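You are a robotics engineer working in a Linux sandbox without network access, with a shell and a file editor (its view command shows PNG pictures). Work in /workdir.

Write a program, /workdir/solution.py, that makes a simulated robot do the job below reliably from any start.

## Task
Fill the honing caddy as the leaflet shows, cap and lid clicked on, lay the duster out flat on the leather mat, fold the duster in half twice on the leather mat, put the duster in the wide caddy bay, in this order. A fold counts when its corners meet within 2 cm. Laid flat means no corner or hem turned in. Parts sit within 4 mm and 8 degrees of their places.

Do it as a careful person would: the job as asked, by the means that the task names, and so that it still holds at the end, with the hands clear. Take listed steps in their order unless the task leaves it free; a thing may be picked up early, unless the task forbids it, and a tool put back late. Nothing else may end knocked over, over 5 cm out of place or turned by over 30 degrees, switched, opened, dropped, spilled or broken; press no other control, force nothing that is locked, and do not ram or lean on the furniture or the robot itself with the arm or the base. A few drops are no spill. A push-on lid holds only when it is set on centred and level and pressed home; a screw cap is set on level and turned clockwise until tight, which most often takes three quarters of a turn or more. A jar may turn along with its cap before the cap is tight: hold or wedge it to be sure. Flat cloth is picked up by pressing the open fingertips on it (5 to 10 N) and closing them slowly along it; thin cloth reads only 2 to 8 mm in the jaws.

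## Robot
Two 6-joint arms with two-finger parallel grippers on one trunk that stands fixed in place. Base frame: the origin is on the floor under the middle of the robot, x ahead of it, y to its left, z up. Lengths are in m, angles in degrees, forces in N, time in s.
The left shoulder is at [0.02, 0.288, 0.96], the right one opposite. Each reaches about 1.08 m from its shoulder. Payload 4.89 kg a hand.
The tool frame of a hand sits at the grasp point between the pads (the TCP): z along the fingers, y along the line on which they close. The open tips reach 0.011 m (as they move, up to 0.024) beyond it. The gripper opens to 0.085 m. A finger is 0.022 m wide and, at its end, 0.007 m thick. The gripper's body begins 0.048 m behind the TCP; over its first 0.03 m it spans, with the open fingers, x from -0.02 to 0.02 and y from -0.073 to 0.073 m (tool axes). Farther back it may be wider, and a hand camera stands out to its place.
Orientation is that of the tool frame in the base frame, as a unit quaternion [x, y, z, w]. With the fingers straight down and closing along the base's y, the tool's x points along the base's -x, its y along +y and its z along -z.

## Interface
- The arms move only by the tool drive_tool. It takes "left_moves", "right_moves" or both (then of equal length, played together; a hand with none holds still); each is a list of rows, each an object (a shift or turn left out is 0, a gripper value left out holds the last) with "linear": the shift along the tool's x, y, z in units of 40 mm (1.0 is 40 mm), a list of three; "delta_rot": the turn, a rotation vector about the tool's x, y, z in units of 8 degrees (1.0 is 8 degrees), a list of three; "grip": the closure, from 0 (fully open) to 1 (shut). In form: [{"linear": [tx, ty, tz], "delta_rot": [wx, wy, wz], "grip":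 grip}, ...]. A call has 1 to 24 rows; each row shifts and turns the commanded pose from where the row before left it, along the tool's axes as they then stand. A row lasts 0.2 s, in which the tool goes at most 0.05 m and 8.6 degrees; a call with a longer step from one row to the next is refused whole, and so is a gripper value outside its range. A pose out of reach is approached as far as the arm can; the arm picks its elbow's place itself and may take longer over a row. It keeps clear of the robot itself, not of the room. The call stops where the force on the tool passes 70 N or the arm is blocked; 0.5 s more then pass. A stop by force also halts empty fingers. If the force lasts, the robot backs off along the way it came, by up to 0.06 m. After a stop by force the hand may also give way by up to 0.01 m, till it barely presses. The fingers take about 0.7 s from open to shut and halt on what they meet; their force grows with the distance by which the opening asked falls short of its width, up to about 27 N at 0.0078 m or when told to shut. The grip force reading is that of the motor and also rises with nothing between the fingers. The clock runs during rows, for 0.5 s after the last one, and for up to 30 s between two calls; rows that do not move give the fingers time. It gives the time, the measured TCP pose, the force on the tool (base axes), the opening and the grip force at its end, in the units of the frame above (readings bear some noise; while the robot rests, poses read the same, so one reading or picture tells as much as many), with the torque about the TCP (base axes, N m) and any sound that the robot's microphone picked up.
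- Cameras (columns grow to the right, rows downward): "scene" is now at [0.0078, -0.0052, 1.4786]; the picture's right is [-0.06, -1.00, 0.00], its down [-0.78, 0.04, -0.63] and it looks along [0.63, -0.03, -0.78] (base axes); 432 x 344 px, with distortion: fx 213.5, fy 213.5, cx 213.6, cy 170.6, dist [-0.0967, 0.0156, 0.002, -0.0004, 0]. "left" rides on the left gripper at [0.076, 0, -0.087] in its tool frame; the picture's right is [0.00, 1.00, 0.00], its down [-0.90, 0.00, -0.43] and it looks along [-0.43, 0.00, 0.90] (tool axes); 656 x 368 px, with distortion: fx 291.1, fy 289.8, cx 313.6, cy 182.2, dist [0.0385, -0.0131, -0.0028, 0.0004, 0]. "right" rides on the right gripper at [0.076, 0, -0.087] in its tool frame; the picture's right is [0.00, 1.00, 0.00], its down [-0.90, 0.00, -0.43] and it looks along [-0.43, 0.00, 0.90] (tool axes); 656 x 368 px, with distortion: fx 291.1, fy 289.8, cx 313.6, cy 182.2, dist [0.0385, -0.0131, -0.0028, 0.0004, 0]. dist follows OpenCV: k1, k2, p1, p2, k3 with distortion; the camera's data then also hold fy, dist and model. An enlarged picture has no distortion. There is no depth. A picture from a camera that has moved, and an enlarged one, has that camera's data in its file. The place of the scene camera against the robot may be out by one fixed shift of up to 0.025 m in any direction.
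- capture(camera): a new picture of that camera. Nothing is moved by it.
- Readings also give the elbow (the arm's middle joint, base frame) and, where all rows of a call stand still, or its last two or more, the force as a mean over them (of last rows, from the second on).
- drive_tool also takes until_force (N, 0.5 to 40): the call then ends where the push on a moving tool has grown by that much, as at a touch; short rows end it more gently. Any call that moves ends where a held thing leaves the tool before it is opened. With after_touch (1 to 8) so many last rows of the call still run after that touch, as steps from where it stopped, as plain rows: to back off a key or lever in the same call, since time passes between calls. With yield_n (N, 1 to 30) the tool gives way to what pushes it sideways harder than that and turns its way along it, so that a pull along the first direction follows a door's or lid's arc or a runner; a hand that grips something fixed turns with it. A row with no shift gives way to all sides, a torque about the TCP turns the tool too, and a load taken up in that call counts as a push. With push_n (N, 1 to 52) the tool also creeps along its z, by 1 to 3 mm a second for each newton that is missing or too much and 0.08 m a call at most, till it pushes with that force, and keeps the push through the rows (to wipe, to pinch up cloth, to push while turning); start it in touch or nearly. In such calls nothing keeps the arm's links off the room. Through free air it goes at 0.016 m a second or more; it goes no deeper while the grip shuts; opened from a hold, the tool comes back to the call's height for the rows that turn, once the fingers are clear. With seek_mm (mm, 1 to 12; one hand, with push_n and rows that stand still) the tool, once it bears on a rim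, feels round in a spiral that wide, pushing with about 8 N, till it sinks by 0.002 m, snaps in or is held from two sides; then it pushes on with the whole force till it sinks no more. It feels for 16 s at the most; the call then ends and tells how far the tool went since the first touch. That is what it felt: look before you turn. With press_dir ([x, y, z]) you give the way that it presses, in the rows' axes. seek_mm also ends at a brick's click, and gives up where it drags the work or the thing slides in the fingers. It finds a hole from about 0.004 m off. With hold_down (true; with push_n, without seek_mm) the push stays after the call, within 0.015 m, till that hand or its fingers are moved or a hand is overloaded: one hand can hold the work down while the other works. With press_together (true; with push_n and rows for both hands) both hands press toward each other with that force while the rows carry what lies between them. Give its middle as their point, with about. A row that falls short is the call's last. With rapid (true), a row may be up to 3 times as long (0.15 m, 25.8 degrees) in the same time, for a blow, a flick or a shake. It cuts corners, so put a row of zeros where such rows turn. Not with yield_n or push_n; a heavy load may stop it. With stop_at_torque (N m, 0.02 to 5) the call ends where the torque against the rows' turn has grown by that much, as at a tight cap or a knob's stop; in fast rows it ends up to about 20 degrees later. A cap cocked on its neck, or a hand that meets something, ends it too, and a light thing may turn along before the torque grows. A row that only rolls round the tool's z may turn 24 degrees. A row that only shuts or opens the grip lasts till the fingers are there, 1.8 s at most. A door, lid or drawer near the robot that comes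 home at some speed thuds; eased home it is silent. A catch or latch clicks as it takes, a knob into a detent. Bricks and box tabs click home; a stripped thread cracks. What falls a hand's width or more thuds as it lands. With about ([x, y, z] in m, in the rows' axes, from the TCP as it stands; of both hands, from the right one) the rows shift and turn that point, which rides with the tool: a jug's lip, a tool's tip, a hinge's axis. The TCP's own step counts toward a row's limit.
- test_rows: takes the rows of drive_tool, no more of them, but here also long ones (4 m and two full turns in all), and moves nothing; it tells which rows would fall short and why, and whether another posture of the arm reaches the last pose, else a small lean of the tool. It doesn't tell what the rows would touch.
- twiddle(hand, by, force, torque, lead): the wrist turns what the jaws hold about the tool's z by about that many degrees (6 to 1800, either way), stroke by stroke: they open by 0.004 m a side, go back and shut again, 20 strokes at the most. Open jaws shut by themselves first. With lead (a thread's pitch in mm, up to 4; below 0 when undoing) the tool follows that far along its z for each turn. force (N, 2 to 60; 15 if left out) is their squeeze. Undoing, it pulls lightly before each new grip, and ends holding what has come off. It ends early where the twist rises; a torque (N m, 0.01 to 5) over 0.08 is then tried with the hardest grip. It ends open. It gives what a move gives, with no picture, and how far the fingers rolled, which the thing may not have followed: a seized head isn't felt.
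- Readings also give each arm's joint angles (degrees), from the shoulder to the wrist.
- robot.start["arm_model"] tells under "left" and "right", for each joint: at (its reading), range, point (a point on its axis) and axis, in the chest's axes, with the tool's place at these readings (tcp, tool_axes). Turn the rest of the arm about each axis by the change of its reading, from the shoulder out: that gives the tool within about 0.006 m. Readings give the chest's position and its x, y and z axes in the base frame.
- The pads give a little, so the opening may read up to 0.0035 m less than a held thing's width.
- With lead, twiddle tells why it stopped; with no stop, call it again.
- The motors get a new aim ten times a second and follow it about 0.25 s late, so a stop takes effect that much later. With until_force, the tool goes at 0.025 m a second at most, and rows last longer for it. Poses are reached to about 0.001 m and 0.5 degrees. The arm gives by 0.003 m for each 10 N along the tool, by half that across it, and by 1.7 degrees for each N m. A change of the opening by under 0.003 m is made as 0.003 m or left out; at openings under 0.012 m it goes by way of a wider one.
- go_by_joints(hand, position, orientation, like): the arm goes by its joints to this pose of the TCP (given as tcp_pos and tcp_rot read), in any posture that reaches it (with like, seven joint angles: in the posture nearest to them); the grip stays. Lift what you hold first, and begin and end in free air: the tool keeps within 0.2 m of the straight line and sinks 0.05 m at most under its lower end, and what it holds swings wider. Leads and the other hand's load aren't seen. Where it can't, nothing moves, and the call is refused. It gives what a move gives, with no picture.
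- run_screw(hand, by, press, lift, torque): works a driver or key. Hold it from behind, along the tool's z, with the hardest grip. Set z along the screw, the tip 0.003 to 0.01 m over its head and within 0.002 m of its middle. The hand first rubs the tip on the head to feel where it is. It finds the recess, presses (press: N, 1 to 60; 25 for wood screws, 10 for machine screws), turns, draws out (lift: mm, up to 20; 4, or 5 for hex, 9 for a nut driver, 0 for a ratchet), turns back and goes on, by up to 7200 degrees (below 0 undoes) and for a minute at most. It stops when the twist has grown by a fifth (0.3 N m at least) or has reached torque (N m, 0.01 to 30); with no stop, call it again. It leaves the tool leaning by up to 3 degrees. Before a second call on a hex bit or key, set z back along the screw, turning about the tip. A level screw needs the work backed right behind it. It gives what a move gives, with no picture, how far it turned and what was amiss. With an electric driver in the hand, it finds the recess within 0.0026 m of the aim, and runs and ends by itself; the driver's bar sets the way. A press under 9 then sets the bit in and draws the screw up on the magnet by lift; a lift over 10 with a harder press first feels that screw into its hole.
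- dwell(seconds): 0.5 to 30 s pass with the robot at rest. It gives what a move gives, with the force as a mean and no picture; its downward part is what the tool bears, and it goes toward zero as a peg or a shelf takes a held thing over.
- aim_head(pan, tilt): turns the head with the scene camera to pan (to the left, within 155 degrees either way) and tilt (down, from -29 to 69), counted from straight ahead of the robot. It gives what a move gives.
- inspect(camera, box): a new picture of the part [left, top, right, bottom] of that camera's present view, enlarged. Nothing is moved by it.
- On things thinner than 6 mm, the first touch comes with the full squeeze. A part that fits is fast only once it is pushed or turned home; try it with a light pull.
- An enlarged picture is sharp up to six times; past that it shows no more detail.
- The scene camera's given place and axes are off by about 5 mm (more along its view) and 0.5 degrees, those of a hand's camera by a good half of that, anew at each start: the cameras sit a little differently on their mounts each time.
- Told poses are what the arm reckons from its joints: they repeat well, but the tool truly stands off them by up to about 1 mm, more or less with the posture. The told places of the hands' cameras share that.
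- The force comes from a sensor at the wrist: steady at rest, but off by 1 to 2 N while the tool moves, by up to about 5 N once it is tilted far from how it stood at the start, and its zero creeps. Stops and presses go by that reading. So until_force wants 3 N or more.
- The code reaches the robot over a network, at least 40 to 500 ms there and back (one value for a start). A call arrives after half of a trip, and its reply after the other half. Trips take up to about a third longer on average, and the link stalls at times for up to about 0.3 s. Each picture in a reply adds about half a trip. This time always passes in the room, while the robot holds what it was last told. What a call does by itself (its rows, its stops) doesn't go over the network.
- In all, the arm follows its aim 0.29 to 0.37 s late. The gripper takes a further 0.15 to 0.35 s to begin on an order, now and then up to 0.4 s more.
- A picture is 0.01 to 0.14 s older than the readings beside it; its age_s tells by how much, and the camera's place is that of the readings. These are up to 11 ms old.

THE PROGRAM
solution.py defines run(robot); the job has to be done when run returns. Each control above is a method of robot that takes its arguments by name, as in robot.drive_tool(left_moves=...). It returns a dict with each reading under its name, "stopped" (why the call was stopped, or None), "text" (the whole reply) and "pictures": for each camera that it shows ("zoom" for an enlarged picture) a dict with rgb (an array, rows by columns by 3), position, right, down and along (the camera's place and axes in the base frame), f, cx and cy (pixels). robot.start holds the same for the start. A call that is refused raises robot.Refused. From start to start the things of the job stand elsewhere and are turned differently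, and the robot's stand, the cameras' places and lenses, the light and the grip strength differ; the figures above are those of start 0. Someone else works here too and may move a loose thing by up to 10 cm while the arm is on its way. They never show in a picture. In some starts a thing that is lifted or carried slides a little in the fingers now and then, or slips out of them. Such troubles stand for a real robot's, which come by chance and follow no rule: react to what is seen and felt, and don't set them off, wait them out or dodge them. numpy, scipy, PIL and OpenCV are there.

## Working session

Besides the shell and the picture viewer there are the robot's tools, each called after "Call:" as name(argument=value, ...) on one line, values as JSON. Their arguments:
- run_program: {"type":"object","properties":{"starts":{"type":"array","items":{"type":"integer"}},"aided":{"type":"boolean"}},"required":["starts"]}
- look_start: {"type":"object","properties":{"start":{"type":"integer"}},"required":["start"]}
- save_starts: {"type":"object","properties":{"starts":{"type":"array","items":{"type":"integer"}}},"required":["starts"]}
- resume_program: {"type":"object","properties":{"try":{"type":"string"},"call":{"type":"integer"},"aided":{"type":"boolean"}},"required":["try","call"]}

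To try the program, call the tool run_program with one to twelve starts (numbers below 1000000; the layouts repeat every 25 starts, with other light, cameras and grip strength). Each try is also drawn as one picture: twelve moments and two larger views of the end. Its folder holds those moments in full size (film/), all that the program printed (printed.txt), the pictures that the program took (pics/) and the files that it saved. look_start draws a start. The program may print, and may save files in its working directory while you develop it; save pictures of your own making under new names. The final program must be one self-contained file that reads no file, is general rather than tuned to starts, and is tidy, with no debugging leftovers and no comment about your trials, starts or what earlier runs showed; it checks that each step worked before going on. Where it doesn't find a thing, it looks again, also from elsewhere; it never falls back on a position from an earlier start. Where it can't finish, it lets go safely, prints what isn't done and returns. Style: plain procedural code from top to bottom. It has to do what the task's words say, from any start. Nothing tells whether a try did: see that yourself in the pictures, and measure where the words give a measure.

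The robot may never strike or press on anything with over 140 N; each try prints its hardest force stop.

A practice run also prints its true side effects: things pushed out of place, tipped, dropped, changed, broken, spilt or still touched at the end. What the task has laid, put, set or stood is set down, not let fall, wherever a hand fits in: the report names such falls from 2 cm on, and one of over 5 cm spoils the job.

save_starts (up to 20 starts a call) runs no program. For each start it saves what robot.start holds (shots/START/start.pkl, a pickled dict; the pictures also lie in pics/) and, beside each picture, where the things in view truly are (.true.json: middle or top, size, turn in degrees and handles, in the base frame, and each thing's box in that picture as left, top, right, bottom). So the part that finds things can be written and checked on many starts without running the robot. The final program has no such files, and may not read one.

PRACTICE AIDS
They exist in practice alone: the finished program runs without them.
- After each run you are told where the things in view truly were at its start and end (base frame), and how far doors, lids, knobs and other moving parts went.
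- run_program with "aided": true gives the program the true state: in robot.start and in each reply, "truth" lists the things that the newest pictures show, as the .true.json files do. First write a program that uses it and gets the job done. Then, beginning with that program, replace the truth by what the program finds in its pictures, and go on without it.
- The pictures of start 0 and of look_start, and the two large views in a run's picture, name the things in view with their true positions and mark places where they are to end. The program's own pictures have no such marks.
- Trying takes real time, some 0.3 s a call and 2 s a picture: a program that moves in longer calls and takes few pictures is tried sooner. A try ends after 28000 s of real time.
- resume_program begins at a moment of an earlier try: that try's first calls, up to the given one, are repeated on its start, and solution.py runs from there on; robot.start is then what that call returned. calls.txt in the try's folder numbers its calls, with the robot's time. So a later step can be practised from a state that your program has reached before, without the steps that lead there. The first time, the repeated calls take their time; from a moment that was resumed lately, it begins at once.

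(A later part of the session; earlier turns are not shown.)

```bash
cd /workdir; cat src/i_parts.py; cat src/b_move.py
```

```text
# ---------------------------------------------------------------- handling the parts

def likest(name, T, like):
    """Of the poses that look the same as T, the one nearest to another pose."""
    if SHAPES[name]["round"]:
        return pose(T[:3, 3], tool_axes(T[:3, 2], like[:3, 0]))
    return min((T @ S for S in symmetries(name)), key=lambda same: norm(turn_between(same, like)))


def apart(name, A, B):
    """How far any point of a thing moves between two poses."""
    return float(norm(apply(A, SHAPES[name]["hull"]) - apply(B, SHAPES[name]["hull"])).max())


def lower(job, by, limit, step):
    """Goes straight down till the push has grown to the limit; tells why it stopped early."""
    return rise(job, ["right"], -by, step=step, until_force=limit)


def settle_at(job, goal, step=0.01):
    for _ in range(3):
        stopped = drive(job, {"right": [goal]}, step=step)
        if stopped or (norm(tcp(job, "right")[:3, 3] - goal[:3, 3]) < 0.0006 and norm(turn_between(tcp(job, "right"), goal)) < 0.3):
            break


def holding(job, plan):
    return abs(gap(job, "right") - plan["width"] + 0.0015) < 0.0045


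def seen_close(job, name, known):
    """The pose of a part right below the fingers, or None where it is no longer there."""
    hull = apply(known, SHAPES[name]["hull"])
    view = look(job, "right", np.vstack([hull + way for way in 0.02 * np.vstack([np.eye(3), -np.eye(3)])]), 1.0)
    found = search(job, [view], name, [known[:3, :3]], [hull[:, 2].min()], hunch=known)
    if found is not None and apart(name, likest(name, found, known), known) < 0.012:
        return likest(name, found, known)
    if name == "brush":
        # A sheen may give its handle the bench's colour.
        found, match, _ = fit(job, [view], "bristles", known, [0.002, 0.002, 0, 0, 0, 0.3], 0.006)
        return found if match > 0.7 else None
    return None


def take(job, name, plan):
    """Takes a part up and gives its pose in the hand, or None where it isn't where it was or can't be gripped."""
    known, goal = job["things"][name], plan["from"] @ plan["grasp"]
    found = seen_close(job, name, known) if travel(job, "right", shifted(goal, 0.06 * UP), plan["opening"], rest=2) else None
    del job["things"][name]
    if found is None:
        return None
    goal = found @ inverse(known) @ goal
    drive(job, {"right": [shifted(goal, 0.05 * UP)]})
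    drive(job, {"right": [goal]}, step=0.005, until_force=5)
    if abs(tcp(job, "right")[2, 3] - goal[2, 3]) < 0.003:
        grip(job, "right", 0)
    off, gripped = inverse(tcp(job, "right")) @ goal, holding(job, plan)
    if not gripped:
        grip(job, "right", plan["opening"])
    rise(job, ["right"], 0.05, step=0.015)
    return pose(off[:3, 3] * [1, 0, 1]) @ inverse(plan["grasp"]) if gripped else None


def held_as_seen(job, view, name, held):
    """The part's pose in the hand, corrected where the picture shows that it has slid."""
    hand, most = tcp(job, "right"), 0.2 * SHAPES[name]["span"]
    _, firm_match, _ = fit(job, [view], name, hand @ held, [0.0003, 0.0003, 0.0003, 0.1, 0.1, 0.1], 0.002, hand[:3, :3])
    slid, slid_match, _ = fit(job, [view], name, hand @ held, [0.003, 0.0001, 0.003, 0.1, 4, 0.1], min(most, 0.014), hand[:3, :3])
    return inverse(hand) @ slid if slid_match > firm_match + 0.15 and apart(name, slid, hand @ held) < most else held


def lie_there(job, views, poses):
    """Tells whether the things lie at these poses, as far as the pictures show."""
    fits = np.array([fit(job, views, name, T, [0.001, 0.001, 0.001, 0.3, 0.3, 1], 0.004)[1:] for name, T in poses.items()])
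    return fits[:, 1].sum() < 0.2 or np.average(fits[:, 0], weights=fits[:, 1]) > 0.42


def refresh_caddy(job, view):
    """Refines the place of the caddy; tells whether it is still there."""
    caddy, count = caddy_by_dots(job, view, job["things"]["caddy"], [0.0015, 0.0015, 0.0004, 0, 0, 0.4], 0.005)
    if count >= 2:
        move_caddy(job, caddy)
    return count >= 2 or lie_there(job, [view], {name: job["things"][name] for name in ["caddy"] + job["seated"]})


def insert(job, name, held, seat, spread):
    """Lowers a part into its hole, trying round about where it meets the rim; tells whether it went in."""
    goal = seat @ inverse(held)
    settle_at(job, shifted(goal, 0.03 * UP))
    for x, y in sorted(itertools.product((0, -1, 1), repeat=2), key=norm):
        if x or y:
            over = shifted(goal, 0.028 * UP + spread * job["things"]["caddy"][:3, :3] @ (x, y, 0))
            drive(job, {"right": [shifted(tcp(job, "right"), (over[2, 3] - tcp(job, "right")[2, 3]) * UP), over]})
        lower(job, tcp(job, "right")[2, 3] - goal[2, 3] + 0.003, 4, 0.0025)
        short = tcp(job, "right")[2, 3] - goal[2, 3]
        if 0.003 < short < 0.013:
            lower(job, short, 7, 0.0025)
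        if short < 0.013:
            return True
    return False


def press_on(job, name, held, seat):
    """Presses a cap or lid home; tells whether it clicked."""
    goal = seat @ inverse(held)
    settle_at(job, shifted(goal, (SHAPES[SEATS[name][0]]["height"] - SEATS[name][1][2] / 1000 + 0.007) * UP))
    job["heard"] = []
    lower(job, tcp(job, "right")[2, 3] - goal[2, 3] + 0.004, 4, 0.002)
    if tcp(job, "right")[2, 3] - goal[2, 3] > 0.011:
        return False
    for push in (24, 10):
        lower(job, 0.014, push, 0.0015)
        if any("snap" in sound or "click" in sound for sound in job["heard"]):
            return True
    return False


def set_down(job, height):
    """Lowers what is held till it touches; a touch well above this height of the hand is tried once more."""
    for _ in range(2):
        lower(job, 0.2, 3, 0.004)
        if tcp(job, "right")[2, 3] < height + 0.009:
            break


def let_go(job, width):
    rise(job, ["right"], 0.0005)
    grip(job, "right", width + LEAVING_ROOM)
    rise(job, ["right"], 0.06, step=0.015, rest=1)


def bring_over(job, name, held, end):
    load = moved_balls(held, np.pad(SHAPES[name]["hull"], ((0, 0), (0, 1))))
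    return travel(job, "right", shifted(end @ inverse(held), HOVER * UP), load=load, rest=2)


def deliver(job, name, plan, held):
    """Puts the held part into its seat; gives its pose there, or None."""
    end = plan["to"]
    for spread in (0.0015, 0.003):
        if not bring_over(job, name, held, end) or not holding(job, plan):
            break
        shown = np.vstack([apply(tcp(job, "right") @ held, SHAPES[name]["hull"]), apply(job["things"]["caddy"], DOTS)])
        view = look(job, "right", shown, 1.25)
        held = held_as_seen(job, view, name, held)
        job["things"][name] = tcp(job, "right") @ held
        still_there = refresh_caddy(job, view)
        del job["things"][name]
        if not still_there:
            break
        end, clear = likest(name, seat_of(job, name), end), tcp(job, "right")[2, 3]
        seated = insert(job, name, held, end, spread) if SEATS[name][0] == "caddy" else press_on(job, name, held, end)
        if seated and holding(job, plan):
            return end
        rise(job, ["right"], clear - tcp(job, "right")[2, 3], step=0.008)
    return None


def carry(job, name, plan, to_seat):
    """Takes a part to where the plan says, or else back to where it lay; then looks whether it is there."""
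    held = take(job, name, plan)
    if held is None:
        return
    if to_seat:
        end = deliver(job, name, plan, held) if holding(job, plan) else None
    else:
        end = plan["to"] if holding(job, plan) and bring_over(job, name, held, plan["to"]) and holding(job, plan) else None
    if end is None:
        if grip(job, "right", 0) < 0.004:
            return
        bring_over(job, name, held, plan["from"])
    if end is None or not to_seat:
        set_down(job, tcp(job, "right")[2, 3] - HOVER)
    let_go(job, gap(job, "right"))
    if end is not None:
        shown = apply(end, SHAPES[name]["hull"])
        view = look(job, "right", np.vstack([shown, apply(job["things"]["caddy"], DOTS)]) if to_seat else shown, 1.3)
        if lie_there(job, [view], {name: end}) or (to_seat and lie_there(job, survey(job, [0.45]), {name: end})):
            job["things"][name] = end
            if to_seat:
                job["seated"].append(name)
                refresh_caddy(job, view)


def seat_part(job, name):
    """Finds a part and brings it to its seat, anew after each mishap; tells whether it sits there."""
    slants = [0.2, 0.4, 0.0] * 2
    for _ in range(14):
        if name not in job["things"]:
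            if not slants:
                break
            views = survey(job, slant=slants.pop(0))
            if find_caddy(job, views):
                find_parts(job, views, [name])
            continue
        plan, to_seat = plan_step(job, name)
        if plan is None:
            del job["things"][name]
            continue
        carry(job, name, plan, to_seat)
        if name in job["seated"]:
            return True
    return False


def foreseen(job, upto, caddy):
    """The job as it will stand, with the caddy at this pose, when all parts before the named one are seated."""
    later = dict(job, things=dict(job["things"], caddy=caddy))
    for name in itertools.takewhile(lambda name: name != upto, SEATS):
        later["things"][name] = seat_of(later, name)
    return later


def fetch_early(job, name):
    """Brings a far part nearer now if the parts that stand in the caddy later would bar the way to it."""
    if name in job["things"]:
        later = foreseen(job, "pot", job["things"]["caddy"])
        plan = plan_carry(later, name, takings(later, name, job["things"][name]), seat_of(later, name))
        plan = plan_aside(job, name) if plan is None or plan["cost"] > 8 else None
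        if plan:
            carry(job, name, plan, False)


def wells_cost(job, caddy):
    """How hard it will be to get at the pot's well with the caddy at this pose."""
    later = {name: foreseen(job, name, caddy) for name in ("pot", "lid")}
    return max(min(grasp[2] + best_hold(later[name], name, seat_of(later[name], name), grasp, LEAVING_ROOM)[0]
                   for grasp in grasps(name)[:8]) for name in later)


def swing_caddy(job):
    """Where the wells are out of easy reach, draws that end of the caddy a little nearer by a seated stone."""
    caddy, handle = job["things"]["caddy"], "fine bench stone"
    pivot = caddy[:3, 3] - 0.135 * job["bench"][:3, 0]
    for angle in (0, 7, 12, 17):
        swing = nudged(np.eye(4), pivot, np.eye(3), np.array([0, 0, 0, 0, 0, -angle]))
        if wells_cost(job, swing @ caddy) < 4:
            break
    if angle == 0:
        return
    job["things"]["caddy"] = swing @ caddy
    in_the_way = [name for name in SEATS if name in job["things"] and name not in job["seated"] and distances(
        stack_solids(solids_of("caddy", swing @ caddy)), apply(job["things"][name], SHAPES[name]["hull"])).min() < 0.02]
    heap, job["heap"], job["things"]["caddy"] = job["heap"], job["heap"] + solids_of("caddy", swing @ caddy), caddy
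    for name in in_the_way:
        plan = plan_aside(job, name)
        if plan:
            carry(job, name, plan, False)
    job["heap"] = heap
    options = takings(job, handle, job["things"][handle], 0.005)
    if options:
        hold = options[0][2] @ options[0][1][0]
        if travel(job, "right", shifted(hold, 0.03 * UP), 0.019) and not drive(job, {"right": [hold]}, step=0.005, until_force=5):
            grip(job, "right", 0)
            drive(job, {"right": [swing @ hold]}, step=0.005, until_force=30)
            let_go(job, 0.014)
            move_caddy(job, swing @ caddy)
    find_caddy(job, survey(job, [0.45]))


def fill_caddy(job):
    for name in SEATS:
        if name == "fine slip stone":
            for far in sorted(("bottle", "pot"), key=lambda far: norm(job["things"].get(far, np.eye(4))[:3, 3] - ARM_BASE)):
                fetch_early(job, far)
        if name == "pot":
            swing_caddy(job)
        if not seat_part(job, name):
            return False
    return True


# ---------------------------------------------------------------- moving

def note(job, reply):
    job["now"] = reply
    job["heard"].append(reply["text"].lower())
    return reply


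def tcp(job, hand):
    now = job["now"]
    return pose(now[hand + "_tcp_pos"], Rotation.from_quat(now[hand + "_tcp_rot"]).as_matrix())


def gap(job, hand):
    return job["now"][hand + "_finger_gap"]


def force(job, hand):
    return np.array(job["now"][hand + "_contact_force"])


def closure(opening):
    return float(np.clip(1 - opening / 0.085, 0, 1))


def row_between(A, B):
    return {"linear": (A[:3, :3].T @ (B[:3, 3] - A[:3, 3]) / 0.04).tolist(),
            "delta_rot": (turn_between(A, B) / 8).tolist()}


def drive(job, paths, step=0.04, spin=8.0, openings=None, rest=0, **options):
    """Takes each hand through its list of poses in straight lines; tells why it stopped early."""
    last = {hand: tcp(job, hand) for hand in paths}
    rows = {hand: [] for hand in paths}
    for goals in zip(*paths.values()):
        goals = dict(zip(paths, goals))
        count = int(max(1, *(np.ceil(max(norm(T[:3, 3] - last[hand][:3, 3]) / step,
                                         norm(turn_between(last[hand], T)) / spin))
                             for hand, T in goals.items())))
        for hand, T in goals.items():
            stops = [blend(last[hand], T, k / count) for k in range(count + 1)]
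            rows[hand] += [row_between(A, B) for A, B in zip(stops, stops[1:])]
        last = goals
    for hand in paths:
        rows[hand] += [{"linear": [0, 0, 0]} for _ in range(rest)]
        if openings and hand in openings:
            rows[hand][0]["grip"] = closure(openings[hand])
    for first in range(0, len(rows[hand]), 24):
        moves = {hand + "_moves": rows[hand][first:first + 24] for hand in paths}
        reply = note(job, job["robot"].drive_tool(**moves, **options))
        if reply["stopped"]:
            return reply["stopped"]
    return None


def rise(job, hands, by, **options):
    return drive(job, {hand: [shifted(tcp(job, hand), by * UP)] for hand in hands}, **options)


def grip(job, hand, opening):
    note(job, job["robot"].drive_tool(**{hand + "_moves": [{"grip": closure(opening)}, {"linear": [0, 0, 0]}]}))
    return gap(job, hand)


def joints_of(job, hand):
    return np.delete(np.array(job["now"][hand + "_joint angles"], float), 2)


def other(hand):
    return "left" if hand == "right" else "right"


def arm_balls(hand, joints, opening):
    T, links = place_arm(hand, joints)
    return np.vstack([links, moved_balls(T, gripper_balls(round(opening, 3)))])


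def sweep(stops):
    """Joint angles in small steps through a list of postures."""
    legs = [np.linspace(a, b, 2 + int(np.max(np.abs(b - a) / [2.5, 2.5, 5, 6, 6, 8])))[1:] for a, b in zip(stops, stops[1:])]
    return np.vstack(legs)


def find_route(job, hand, goal, opening, solids, load=None):
    """Tool poses that lead to the goal clear of the room, the things and the other arm, or None."""
    here, there = joints_of(job, hand), solve_arm(hand, goal, spare=0)
    if there is None:
        return None
    mate = arm_balls(other(hand), joints_of(job, other(hand)), gap(job, other(hand)))
    mate = mate[mate[:, 3] > 0.005]

    def room(joints):
        balls = arm_balls(hand, joints, opening)
        if load is not None:
            balls = np.vstack([balls, moved_balls(place_arm(hand, joints)[0], load)])
        return min(distance_to(solids, balls), distance_between(balls[::2], mate) - 0.01)

    lifts = np.multiply.outer(sorted(itertools.product((0, 3, 7, 13, 21), repeat=2), key=sum), [0, -1.3, 0.6, -0.7, 0, 0])
    swerves = np.random.default_rng(0).normal(0, (8, 8, 10, 15, 10, 25), (80, 2, 6)) * np.linspace(0.2, 1.5, 80)[:, None, None]
    ends = min(room(here), room(there))
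    best, best_path = min(0.002, ends - 0.002), None
    for first, last in lifts if load is not None else [*lifts, *swerves + np.outer((0.2, -0.2), there - here)]:
        path = sweep([here, here + first, there + last, there])
        if np.any(path < JOINT_LOW - 3) or np.any(path > JOINT_HIGH + 3):
            continue
        least = np.inf
        for joints in path[np.argsort(np.arange(len(path)) % 4, kind="stable")]:
            least = min(least, room(joints))
            if least <= best:
                break
        if least > best:
            best, best_path = least, path
        if best > min(0.02, ends - 0.002) and best_path is not None:
            break
    if best_path is None:
        return None
    return [place_arm(hand, joints)[0] for joints in best_path[:-1]] + [goal]


def thinned(start, path, step, spin):
    """The path redrawn as poses that lie one full row apart."""
    path = [start] + path
    lengths = [max(norm(B[:3, 3] - A[:3, 3]) / step, norm(turn_between(A, B)) / spin, 1e-6) for A, B in zip(path, path[1:])]
    marks = np.concatenate([[0], np.cumsum(lengths)])
    places = np.interp(np.linspace(0, marks[-1], int(marks[-1]) + 2)[1:-1], marks, np.arange(len(path)))
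    return [blend(path[int(k)], path[int(k) + 1], k % 1) for k in places] + [path[-1]]


def travel(job, hand, goal, opening=None, load=None, ignore=(), rest=1):
    """Takes a hand through free air to the goal; tells whether it got there."""
    width = gap(job, hand) if opening is None else opening
    path = find_route(job, hand, goal, width, obstacles(job, ignore), load)
    if path is None:
        return False
    pace = 1.0 if load is not None else 1.8
    path = thinned(tcp(job, hand), path, 0.046 * pace, 8.0 * pace)
    drive(job, {hand: path}, step=0.049 * pace, spin=8.5 * pace, rest=rest, rapid=pace > 1,
          openings=None if opening is None else {hand: opening})
    return norm(tcp(job, hand)[:3, 3] - goal[:3, 3]) < 0.008 and norm(turn_between(tcp(job, hand), goal)) < 4
```

```bash
cd /workdir; cat src/h_plan.py; cat dev/hook.py; cat dev/clothlib.py; cat dev/x1.py; ls dev tools
```

```text
# ---------------------------------------------------------------- choosing grasps

TAKING_ROOM, LEAVING_ROOM, HOVER = 0.012, 0.005, 0.038


@functools.lru_cache(maxsize=None)
def grasps(name):
    """Ways to hold a part: the tool's pose in the part's frame, the width held and how awkward it is."""
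    kind, found = SHAPES[name]["kind"], []

    def add(width, x, z, tilt, cost, frame=np.eye(4)):
        for roll in (0, 180):
            axes = turn([0, 1, 0], tilt) @ tool_axes(-UP, heading(roll))
            found.append((frame @ pose([x, 0, z], axes) @ pose((0.011 - tip_reach(width)) * UP), width, cost))

    for tilt in (0, 12, 22, 30, 37, 45, 52, 60, 70, 80, 90, 105, 120, 135):
        corner = 0.011 * np.abs(heading(tilt)).sum()
        if kind == "bench stone" and tilt <= 60:
            for x in (0, 0.018, -0.018, 0.034):
                add(0.014, x, 0.0245 + corner, tilt, tilt / 30 + 50 * abs(x))
            if tilt == 45:
                add(0.042, 0.034, corner - 0.005, tilt, 5, pose(0.021 * UP, turn([1, 0, 0], 90)))
        elif kind in ("slip stone", "brush"):
            for z in (0.061, 0.048) if tilt < 90 else (0.04,):
                add(0.013, corner - 0.0045 if tilt > 25 else 0, z, tilt, abs(tilt - 45) / 20 + 60 * (0.061 - z) if tilt < 90 else tilt / 45)
        elif SHAPES[name]["round"] and tilt <= 70:
            width = 2 * SHAPES[name]["solids"][0][0]
            add(width, 0, {"bottle": 0.037, "pot": 0.0245, "cap": 0.004, "lid": 0.002}[kind] + corner, tilt, tilt / 20)
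            if kind == "cap" and tilt == 45:
                add(width, corner - 0.007, 0.014, tilt, 5)
    return sorted(found, key=lambda grasp: grasp[2])


@functools.lru_cache(maxsize=None)
def symmetries(name):
    kind, middle = SHAPES[name]["kind"], SHAPES[name]["middle"]
    step = 5 if SHAPES[name]["round"] else 180 if kind == "bench stone" else 90
    return [pose(middle, turn(UP, spin) @ turn([1, 0, 0], flip)) @ pose(-middle)
            for flip in ((0, 180) if "stone" in kind else (0,)) for spin in range(0, 360, step)]


def posture_cost(T, opening, solids, heap, limit=np.inf):
    """How ill the right arm stands with the tool at T; infinite where it can't get there from above."""
    joints = solve_arm("right", T)
    if joints is None or T[2, 2] > -0.15:
        return np.inf
    cost = max(0, 45 - joints[2]) / 12 + abs(joints[5]) / 200
    if cost >= limit or solve_arm("right", shifted(T, 0.06 * UP)) is None:
        return np.inf
    balls = arm_balls("right", joints, opening)
    room = distances(solids, balls[:, :3]) - 1.1 * balls[:, 3]
    if room.min() < 0.0008:
        return np.inf
    if heap is not None:
        cost += 200 * max(0.0, 0.015 - distance_to(heap, balls))
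    return cost + 0.012 / (room[balls[:, 3] > 0].min() + 0.002)


def best_hold(job, name, T, grasp, spare, twist=0):
    """The cost of the easiest of the like ways to have this grasp on a part at T, and the part's pose for it.

    With a twist, the closing fingers turn the part by that much where it stands."""
    solids, heap = obstacles(job, [name, "duster"]), stack_solids(job["heap"]) if job["heap"] else None
    least, best = np.inf, T
    for S in symmetries(name):
        turned = T @ S
        if twist:
            turned = nudged(turned, apply(turned @ grasp[0], 0.013 * UP), np.eye(3), np.array([0, 0, 0, 0, 0, twist]))
            if overlaps(job, name, turned, 0.001):
                continue
        cost = posture_cost(turned @ grasp[0], grasp[1] + spare, solids, heap, least)
        if cost < least:
            least, best = cost, turned
    return least, best


def takings(job, name, T, room=TAKING_ROOM):
    """The grasps with which a part can be taken where it lies: cost, grasp, the part's pose and the opening."""
    for twists in ((0,), (20, -20), (35, -35))[:3 if SHAPES[name]["kind"] == "bench stone" else 1]:
        found = []
        for grasp, twist in itertools.product(grasps(name), twists):
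            if grasp[2] < min([option[0] for option in found], default=np.inf) + 2.5:
                spare = room + 0.0006 * abs(twist)
                cost, held = best_hold(job, name, T, grasp, spare, twist)
                found.append((cost + grasp[2], grasp, held, grasp[1] + spare))
        if min(option[0] for option in found) < 7:
            break
    return sorted([option for option in found if option[0] < np.inf], key=lambda option: option[0])


def plan_carry(job, name, options, end):
    """The easiest of these ways to take a part that also sets it down at the end pose, or None."""
    best = None
    for taking, grasp, first, opening in options:
        if best is None or taking + 0.5 < best["cost"]:
            leaving, last = best_hold(job, name, end, grasp, LEAVING_ROOM)
            if taking + leaving < (best["cost"] if best else np.inf):
                best = {"cost": taking + leaving, "grasp": grasp[0], "width": grasp[1], "opening": opening, "from": first, "to": last}
    return best


def free_spots(job, name):
    """Roomy places on the bare bench or the mat, the handiest first."""
    grid = apply(job["bench"], [(u, v, 0) for u in np.arange(-0.1, 0.7, 0.02) for v in np.arange(-0.3, 0.09, 0.02)])
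    high = distances(obstacles(job, [name]), grid + 0.06 * UP)
    low = distances(stack_solids(things_as_solids(job, [name, "mat"]) + job["heap"]), grid + 0.005 * UP)
    inset = 0.153 - np.abs(apply(inverse(job["things"]["mat"]), grid)[:, :2]).max(1)
    reach = norm((grid - ARM_BASE)[:, :2])
    costs = norm(grid - job["things"][name][:3, 3]) + 1.5 * reach + 8 * np.maximum(0.085 - low, 0)
    fit_for_it = (high > 0.05) & (low > 0.055) & (np.abs(inset) > 0.05) & (reach < 0.92)
    chosen = []
    for spot in (grid + 0.003 * UP * (inset > 0)[:, None])[fit_for_it][np.argsort(costs[fit_for_it])]:
        if all(norm(spot - other_spot) > 0.07 for other_spot in chosen):
            chosen.append(spot)
    return chosen[:4]


def seat_of(job, name):
    holder, place = SEATS[name]
    return job["things"][holder] @ pose(np.array(place) / 1000)


def plan_aside(job, name):
    """A carry that sets a part down as it stands, on a free spot within easy reach."""
    options, axes = takings(job, name, job["things"][name]), job["things"][name][:3, :3]
    plans = (plan_carry(job, name, options, resting(name, axes, spot)) for spot in free_spots(job, name))
    return next(filter(None, plans), None)


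def plan_step(job, name):
    """The next carry of a part, and whether it ends in the seat; if not, it ends where a new grasp will do."""
    options, seat = takings(job, name, job["things"][name]), seat_of(job, name)
    direct = plan_carry(job, name, options, seat)
    if not options or (direct and direct["cost"] < 11):
        return direct, True
    for spot, axes in itertools.product(free_spots(job, name), ways_to_lie(name)):
        detours = []
        for yaw in [0] if SHAPES[name]["round"] and axes[2, 2] > 0.9 else range(0, 360, 30):
            halfway = resting(name, turn(UP, yaw) @ axes, spot)
            first = plan_carry(job, name, options, halfway)
            second = first and plan_carry(job, name, takings(job, name, halfway), seat)
            if second and (direct is None or second["cost"] < direct["cost"] - 3):
                detours.append((0.3 * first["cost"] + second["cost"], first))
        if detours:
            return min(detours, key=lambda detour: detour[0])[1], False
    return direct, True


# ---- development hooks
import pickle, time, sys, traceback
np.set_printoptions(suppress=True, precision=1, linewidth=200)
_t0 = time.time(); _depth = [0]; _R = []
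def log(*a):
    with open('log.txt', 'a') as f: print('#%d' % (_R[0].n if _R else 0), ' ' * _depth[0] + ' '.join(str(x) for x in a), file=f)
def mm(v): return (np.array(v) * 1000).round(1)
class Spy:
    def __init__(self, robot):
        self.r = robot; self.start = robot.start; self.Refused = robot.Refused; self.truth = {}; self.n = 0; self.see(robot.start); _R[:] = [self]
        if len(self.start.get('pictures') or {}) < 3:
            self.start = dict(robot.dwell(seconds=0.5)); self.start['pictures'] = {c: robot.capture(camera=c)['pictures'][c] for c in ('scene', 'left', 'right')}
    def see(self, reply):
        for t in reply.get('truth') or []: self.truth[t['name']] = t
    def __getattr__(self, name):
        def call(**k):
            self.n += 1
            r = getattr(self.r, name)(**k); self.see(r)
            extra = [l for l in r['text'].split('\n') if l and not l.startswith(('time', 'left_', 'right_', 'chest', 'head', 'left joints', 'right joints', 'taken')) and 'times; it has' not in l]
            extra = ' | '.join(extra).replace("the force on the tool changed by as much as was asked; the commanded pose now lies on the row's line, as far along as the tool got", 'touch').replace('; the commanded pose is now the measured one', '')[:250]
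            if name != 'inspect':
                hs = [h for h in ('left', 'right') if h + '_moves' in k]
                log('.', r.get('time'), {a: b for a, b in k.items() if 'moves' not in a and b}, *['%s%d %s F%s g%.1f' % (h[0], len(k[h + '_moves']), mm(r[h + '_tcp_pos']), np.array(r[h + '_contact_force']), 1000 * r[h + '_finger_gap']) for h in hs], ('!! ' + extra) if extra else '')
            return r
        return call
_look = look
def look(job, camera, points=None, margin=1.1):
    v = _look(job, camera, points, margin)
    r = job['robot']; v['n'] = r.n
    with open('views.pkl', 'ab') as f:
        pickle.dump(dict({k: x for k, x in v.items() if k in ('camera', 'f', 'centre', 'told', 'pose', 'hands', 'n', 'paint')}, truth=dict(r.truth), by=[sys._getframe(k).f_code.co_name for k in (1, 2)],
                         job={k: (dict(x) if isinstance(x, dict) else x) for k, x in job.items() if k not in ('robot', 'now', 'heard')}, now={k: x for k, x in job['now'].items() if k not in ('pictures', 'truth', 'arm_model')}), f)
    return v
def traced(name, show=None):
    if name not in globals(): return
    f = globals()[name]
    def g(*a, **k):
        if show is None: log('>', name, *[x for x in a if isinstance(x, str)])
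        _depth[0] += 1; t = time.process_time()
        try: r = f(*a, **k)
        finally: _depth[0] -= 1
        try: log('<', name, show(r, *a, **k) if show else (r if isinstance(r, (bool, np.bool_, str, type(None))) else 'ok'), '(%.0fs cpu)' % (time.process_time() - t) if time.process_time() - t > 2 else '')
        except Exception as e: log('< show failed', name, repr(e))
        return r
    globals()[name] = g
def _tl(T): j = solve_arm('right', T, 0); return '%d/b%d/r%d' % (np.degrees(np.arccos(-T[2, 2].clip(-1, 1))) + .5, j[2], j[5])
def _d(A, B): return '%s %s' % (mm(B[:3, 3] - A[:3, 3]), A[:3, :3] @ turn_between(A, B))
for _n in ('seat_part', 'take', 'insert', 'press_on', 'set_down', 'swing_caddy', 'fetch_early', 'survey', 'find_bench', 'get_to_know', 'find_caddy', 'put_aside', 'check_seat', 'check_caddy', 'lay_out', 'fold', 'stow', 'spread'): traced(_n)
traced('plan_step', lambda r, *a: r[0] and '%s cost %.1f %s -> %s' % (r[1], r[0]['cost'], _tl(r[0]['from'] @ r[0]['grasp']), _tl(r[0]['to'] @ r[0]['grasp'])))
_NAMES = {'brush': 'brass wire brush', 'bottle': 'honing oil bottle', 'pot': 'polishing paste pot', 'cap': 'nozzle cap', 'lid': 'paste pot lid', 'caddy': 'honing caddy', 'mat': 'leather mat'}
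def _off(job, name, T):
    t = job['robot'].truth.get(_NAMES.get(name, name))
    return 'TRUE off %s tilt %s' % (mm(t['centre'] - apply(T, SHAPES[name]['middle'])), t['tilt']) if t else ''
traced('held_as_seen', lambda r, job, view, name, held: _d(held, r) + _off(job, name, tcp(job, 'right') @ held))
_has = held_as_seen
def held_as_seen(job, view, name, held):
    with open('held.pkl', 'ab') as f: pickle.dump((view['n'], name, held), f)
    return _has(job, view, name, held)
traced('caddy_by_dots', lambda r, job, view, c, *a: '%d dots %s' % (r[1], _d(c @ pose(DOTS.mean(0)), r[0] @ pose(DOTS.mean(0)))))
traced('calibrate', lambda r, *a: '%s z %.1f' % (_d(np.eye(4), r[0]), r[1][2, 3] * 1000))
traced('find_parts', lambda r, job, *a: 'missing %s' % [n for n in SEATS if n not in job['things']])
_fit = fit
def fit(job, views, name, T, *a, **k):
    r = _fit(job, views, name, T, *a, **k); by = sys._getframe(1).f_code.co_name
    if by not in ('search', 'find_parts'): log('fit', by, name, _d(T, r[0]), 'match %.2f seen %.2f' % r[1:])
    return r
_travel = travel
def travel(*a, **k):
    r = _travel(*a, **k)
    if not r: log('!! travel failed', a[1], mm(a[2][:3, 3]))
    return r
_run = run
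def run(robot):
    robot = Spy(robot)
    try: (globals().get('experiment') or _run)(robot)
    except Exception: print(traceback.format_exc()[-700:]); log(traceback.format_exc())
    print('calls', robot.n, 'real', round(time.time() - _t0), 'cpu', round(time.process_time()))

U, V = np.eye(3)[:2]
def own(job): return apply(inverse(job['bench']), job['robot'].truth['duster']['own_corners'])
def state(job, tag=''):
    if 'duster' not in job['robot'].truth: return log('CLOTH', tag)
    d = job['robot'].truth['duster']; c = own(job)
    log('CLOTH', tag, str(mm(c).round().astype(int).tolist()).replace(' ', ''), 'sides', mm(norm(c - np.roll(c, -1, 0))).round().astype(int), d['lies_open'], 'top', mm(d['top_z'] - .743), 'real', round(time.time() - _t0))
def jaws(job, hand): return look(job, hand, apply(tcp(job, hand), box_corners((0, 0, .03), (.02, .09, .05))))
def resumed(robot):
    job = new_job(robot); job.update(pickle.loads(SNAP)); return job
def after(name, then):
    f = globals()[name]
    def g(*a, **k):
        r = f(*a, **k); then(r, *a); return r
    globals()[name] = g
def before(name, first):
    f = globals()[name]
    def g(*a, **k):
        first(*a); return f(*a, **k)
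    globals()[name] = g
def pairs(job):
    if 'duster' not in job['robot'].truth: return ''
    c = own(job); return 'XY %s 3D %d' % (mm([norm((c[a] - c[b])[:2]) for a, b in ((0, 1), (1, 2), (2, 3), (3, 0), (0, 2), (1, 3))]).round().astype(int), 1000 * spatial.distance.pdist(c).max())
after('see_cloth', lambda r, job, *a: (state(job, 'seen'), log('SEEN', 'area %.2f %s' % (share_shown(r), ' '.join('%d/%d' % (1000 * h['length'], 1000 * h['fault']) for h in hems_of(r))) if r else 'NOT SEEN', pairs(job))))
after('pinch', lambda r, job, poses, *a: log('PINCH', mm(r), *['%s %.1f' % (h[0], 1000 * gap(job, h)) for h in poses]))
after('plan_lay', lambda r, job, *a: log('PLAN', r and ('%+d' % r['toward'], r['drop'], {h: mm(fingertips(job, p[0])).round().tolist() for h, p in r['paths'].items()})))
after('plan_pull', lambda r, job, *a: log('DRAW', r and ('-v', '+u', '+v', '-u', 'S%d:' % (1000 * norm(r[1]['left'][0][:3, 3] - r[1]['right'][0][:3, 3])))[r[0]] + '%d' % (1000 * norm(r[1]['left'][0][:3, 3] - r[1]['left'][-1][:3, 3]))))
before('unpinch', lambda job, *a: (jaws(job, 'right'), state(job, 'down')))
for _n in ('lay', 'fold_once', 'fold_again', 'fetch_back', 'roll_up'): traced(_n)
def _chk(name, f): return lambda job, cloth: f(job, cloth) and not log('STAGE', name)
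STAGES[:] = [(n, globals()[m.__name__], _chk(n, c), h) for n, m, c, h in STAGES]
def scoop_at(job, place, way, lean, opening, roll=0.0):
    """pose with the lower finger's pad tip at place, fingers pointing down and along way"""
    return job["bench"] @ pose(place, tool_axes(lean * way - UP, -leftward(way)) @ turn(UP, roll)) @ pose([0, -opening / 2, -tip_reach(opening)])
def lshow(job, tag, box=((0.0, -.02, .04), (.08, .13, .05))):
    jaws(job, 'right'); state(job, tag)
def arcs(job, corner, inward, ahead):
    fold = corner + .121 * ahead
    def on_arc(angle, r): return fold + r * (np.sin(np.radians(angle)) * UP - np.cos(np.radians(angle)) * ahead)
    L, R = [], []
    for angle, slack, lean, lean2 in ((5, 0, 1.2, 1.2), (25, .002, .8, 1.6), (45, .004, .4, 2.2), (70, .006, .3, 2.5), (90, .006, .3, 2.5), (110, .006, .3, 2.2), (135, .005, .3, 2), (155, .003, .3, 1.6), (173, 0, .3, 1.2)):
        L.append(scoop_at(job, on_arc(angle, .101 - slack) + .016 * inward, inward, lean2, .0, 180 + angle * SPIN))
        R.append(scoop_at(job, on_arc(angle, .090 - slack - np.interp(angle, (110, 155), (0, .009))) + .096 * inward - .008 * unit(lean * ahead - UP), ahead, lean, .003))
    return {'left': L, 'right': R}
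SPIN = -1
def experiment(robot):
    job = resumed(robot); job['cloth near'] = MAT_CORNERS
    cloth = see_cloth(job)
    square, rim = cloth_square(cloth), cloth["rim"]
    ahead = unit(square[0, 1] - square[0, 0]); inward = -leftward(ahead)
    corner = square[0, 0]
    corner = corner + np.mean((rim[(abs(norm(rim - corner) - .02) < .008) & ((rim - corner) @ (ahead - inward) > 0)] - corner) @ inward) * inward \
                    + np.mean((rim[(abs(norm(rim - corner) - .04) < .02) & ((rim - corner) @ (ahead - inward) < 0)] - corner) @ ahead) * ahead
    def at(u, v, z): return corner + u * inward + v * ahead + z * UP
    assert get_to(job, {'right': scoop_at(job, at(.06, -.08, .04), ahead, 1.2, .04)}, .04)
    assert touch_down(job, {"left": hand_on(job, at(0, .02, 0), ahead)}, 0.046)
    step = (0.1 * job["bench"][:3, :3] @ inward @ tcp(job, "left")[:3, :3]).tolist()
    rows = [{"linear": step, "grip": closure(width)} for width in np.minimum(np.linspace(0.078, 0.014, 9), 0.046)]
    note(job, job["robot"].drive_tool(left_moves=[STILL] * 2 + rows + [STILL], push_n=6)); jaws(job, 'right'); state(job, 'rolled')
    rise(job, ["left"], 0.005)
    grip(job, "left", 0.0); jaws(job, 'right'); state(job, 'held')
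    drive(job, {'left': [scoop_at(job, at(.018, .02, .012), inward, .8, 0, 180), scoop_at(job, at(.026, .026, .045), inward, 1.2, 0, 180)]}, step=.01, rest=1); lshow(job, 'lifted')
    drive(job, {'right': [scoop_at(job, at(.038, v, .013), ahead, 1.2, .04, 35) for v in (-.02, .022)]}, step=.012, rest=1); lshow(job, 'in')
    drive(job, {'right': [scoop_at(job, at(.07, .024, .009), ahead, 1.2, .04, 10), scoop_at(job, at(.096, .024, .008), ahead, 1.2, .04)],
                'left': [scoop_at(job, at(.022, .024, .035), inward, 1.2, 0, 180), scoop_at(job, at(.016, .02, .012), inward, 1.2, 0, 180)]}, step=.008, rest=1); lshow(job, 'slid')
    drive(job, {'right': [scoop_at(job, at(.096, .024, .009), ahead, 1.2, .003)]}, step=.006, openings={'right': 0}, rest=3); lshow(job, 'shut')
    P = arcs(job, corner, inward, ahead)
    drive(job, {h: p[1:5] for h, p in P.items()}, step=.012, rest=1); lshow(job, 'top')
    drive(job, {h: p[5:] for h, p in P.items()}, step=.012, rest=1); lshow(job, 'down')
    T = tcp(job, 'right'); W = job['bench'][:3, :3] @ ahead
    drive(job, {'right': [shifted(T, .022 * W + .002 * UP)]}, step=.006, openings={'right': .045}, rest=1)
    drive(job, {'right': [shifted(T, .05 * W + .004 * UP), shifted(T, .05 * W + .04 * UP)]}, step=.008, rest=1); lshow(job, 'off')
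    unpinch(job, ['left'])
    cloth = see_cloth(job)
    square, rim = cloth_square(cloth), cloth["rim"]
    along, middle = unit(square[1, 0] - square[0, 0]), square[:, 0].mean(0)
    inward = leftward(along)
    middle = middle + np.mean((rim[norm(rim - middle) < 0.02] - middle) @ inward) * inward
    assert touch_down(job, {"right": hand_on(job, middle, along)}, 0.046)
    step = (0.1 * job["bench"][:3, :3] @ inward @ tcp(job, "right")[:3, :3]).tolist()
    rows = [{"linear": step, "grip": closure(width)} for width in np.minimum(np.linspace(0.078, 0.014, 9), 0.046)]
    note(job, job["robot"].drive_tool(right_moves=[STILL] * 2 + rows + [STILL], push_n=6)); lshow(job, 'rolled')
    rise(job, ["right"], 0.005)
    grip(job, "right", 0.0); lshow(job, 'held')
    held, caddy = middle + .016 * inward, inverse(job["bench"]) @ job["things"]["caddy"]
    bay, back = apply(caddy, BAY), caddy[:3, 1] * np.sign(caddy[1, 1])
    path = [hand_at(job, flat(held + far * inward, height), along, lean * inward) for far, height, lean in ((0.005, 0.03, 0.5), (0.03, 0.09, 0.6), (0.05, 0.155, 0.6))]
    drive(job, {'right': path}, step=.015, rest=1); lshow(job, 'up')
    path = [hand_at(job, flat(bay + far * back, height), -leftward(back), lean * back)
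             for far, height, lean in ((0.03, 0.155, 0.6), (0.052, 0.12, 0.6), (0.015, 0.075, 0.9), (-0.04, 0.02, 1.1))]
    drive(job, {'right': path}, step=.015, rest=1)
    T = tcp(job, 'right'); T = T @ pose([0, -.015, 0]); W = job['bench'][:3, :3] @ back; lshow(job, 'down')
    drive(job, {'right': [T]}, step=.0075, openings={'right': .03}, rest=2)
    drive(job, {'right': [shifted(T, -.03 * W + .008 * UP), shifted(T, -.03 * W + .06 * UP)]}, step=.012)
    for s in (-.2, .2): go_and_look(job, 'right', apply(job['things']['caddy'], box_corners(BAY, (.1, .1, .01))), .3, job['bench'][:3, :3] @ (s, .15, -1))
    state(job, 'end')
dev:
D0.pkl
cloth1.py
cloth2.py
clothlib.py
col1.py
col2.py
full.py
hook.py
main1.py
main2.py
meas1.py
meas2.py
meas3.py
snap.py
survey1.py
survey2.py
t_corner.py
t_corner2.py
t_hem.py
t_kin.py
t_lay.py
t_paint.py
t_plan.py
t_r3.py
t_r4.py
t_r5.py
t_r6.py
t_reach.py
t_reach2.py
t_route.py
t_seat.py
t_see.py
t_side.py
t_side2.py
t_side3.py
x1.py
x_R.py
x_stow.py

tools:
build.sh
cl.py
data.py
draw.py
ed.py
f2.py
layouts.py
lg.sh
maps.py
mont.py
pic.py
seq.py
show.py
slides.py
snap.py
step.py
t_refresh.py
top.py
```

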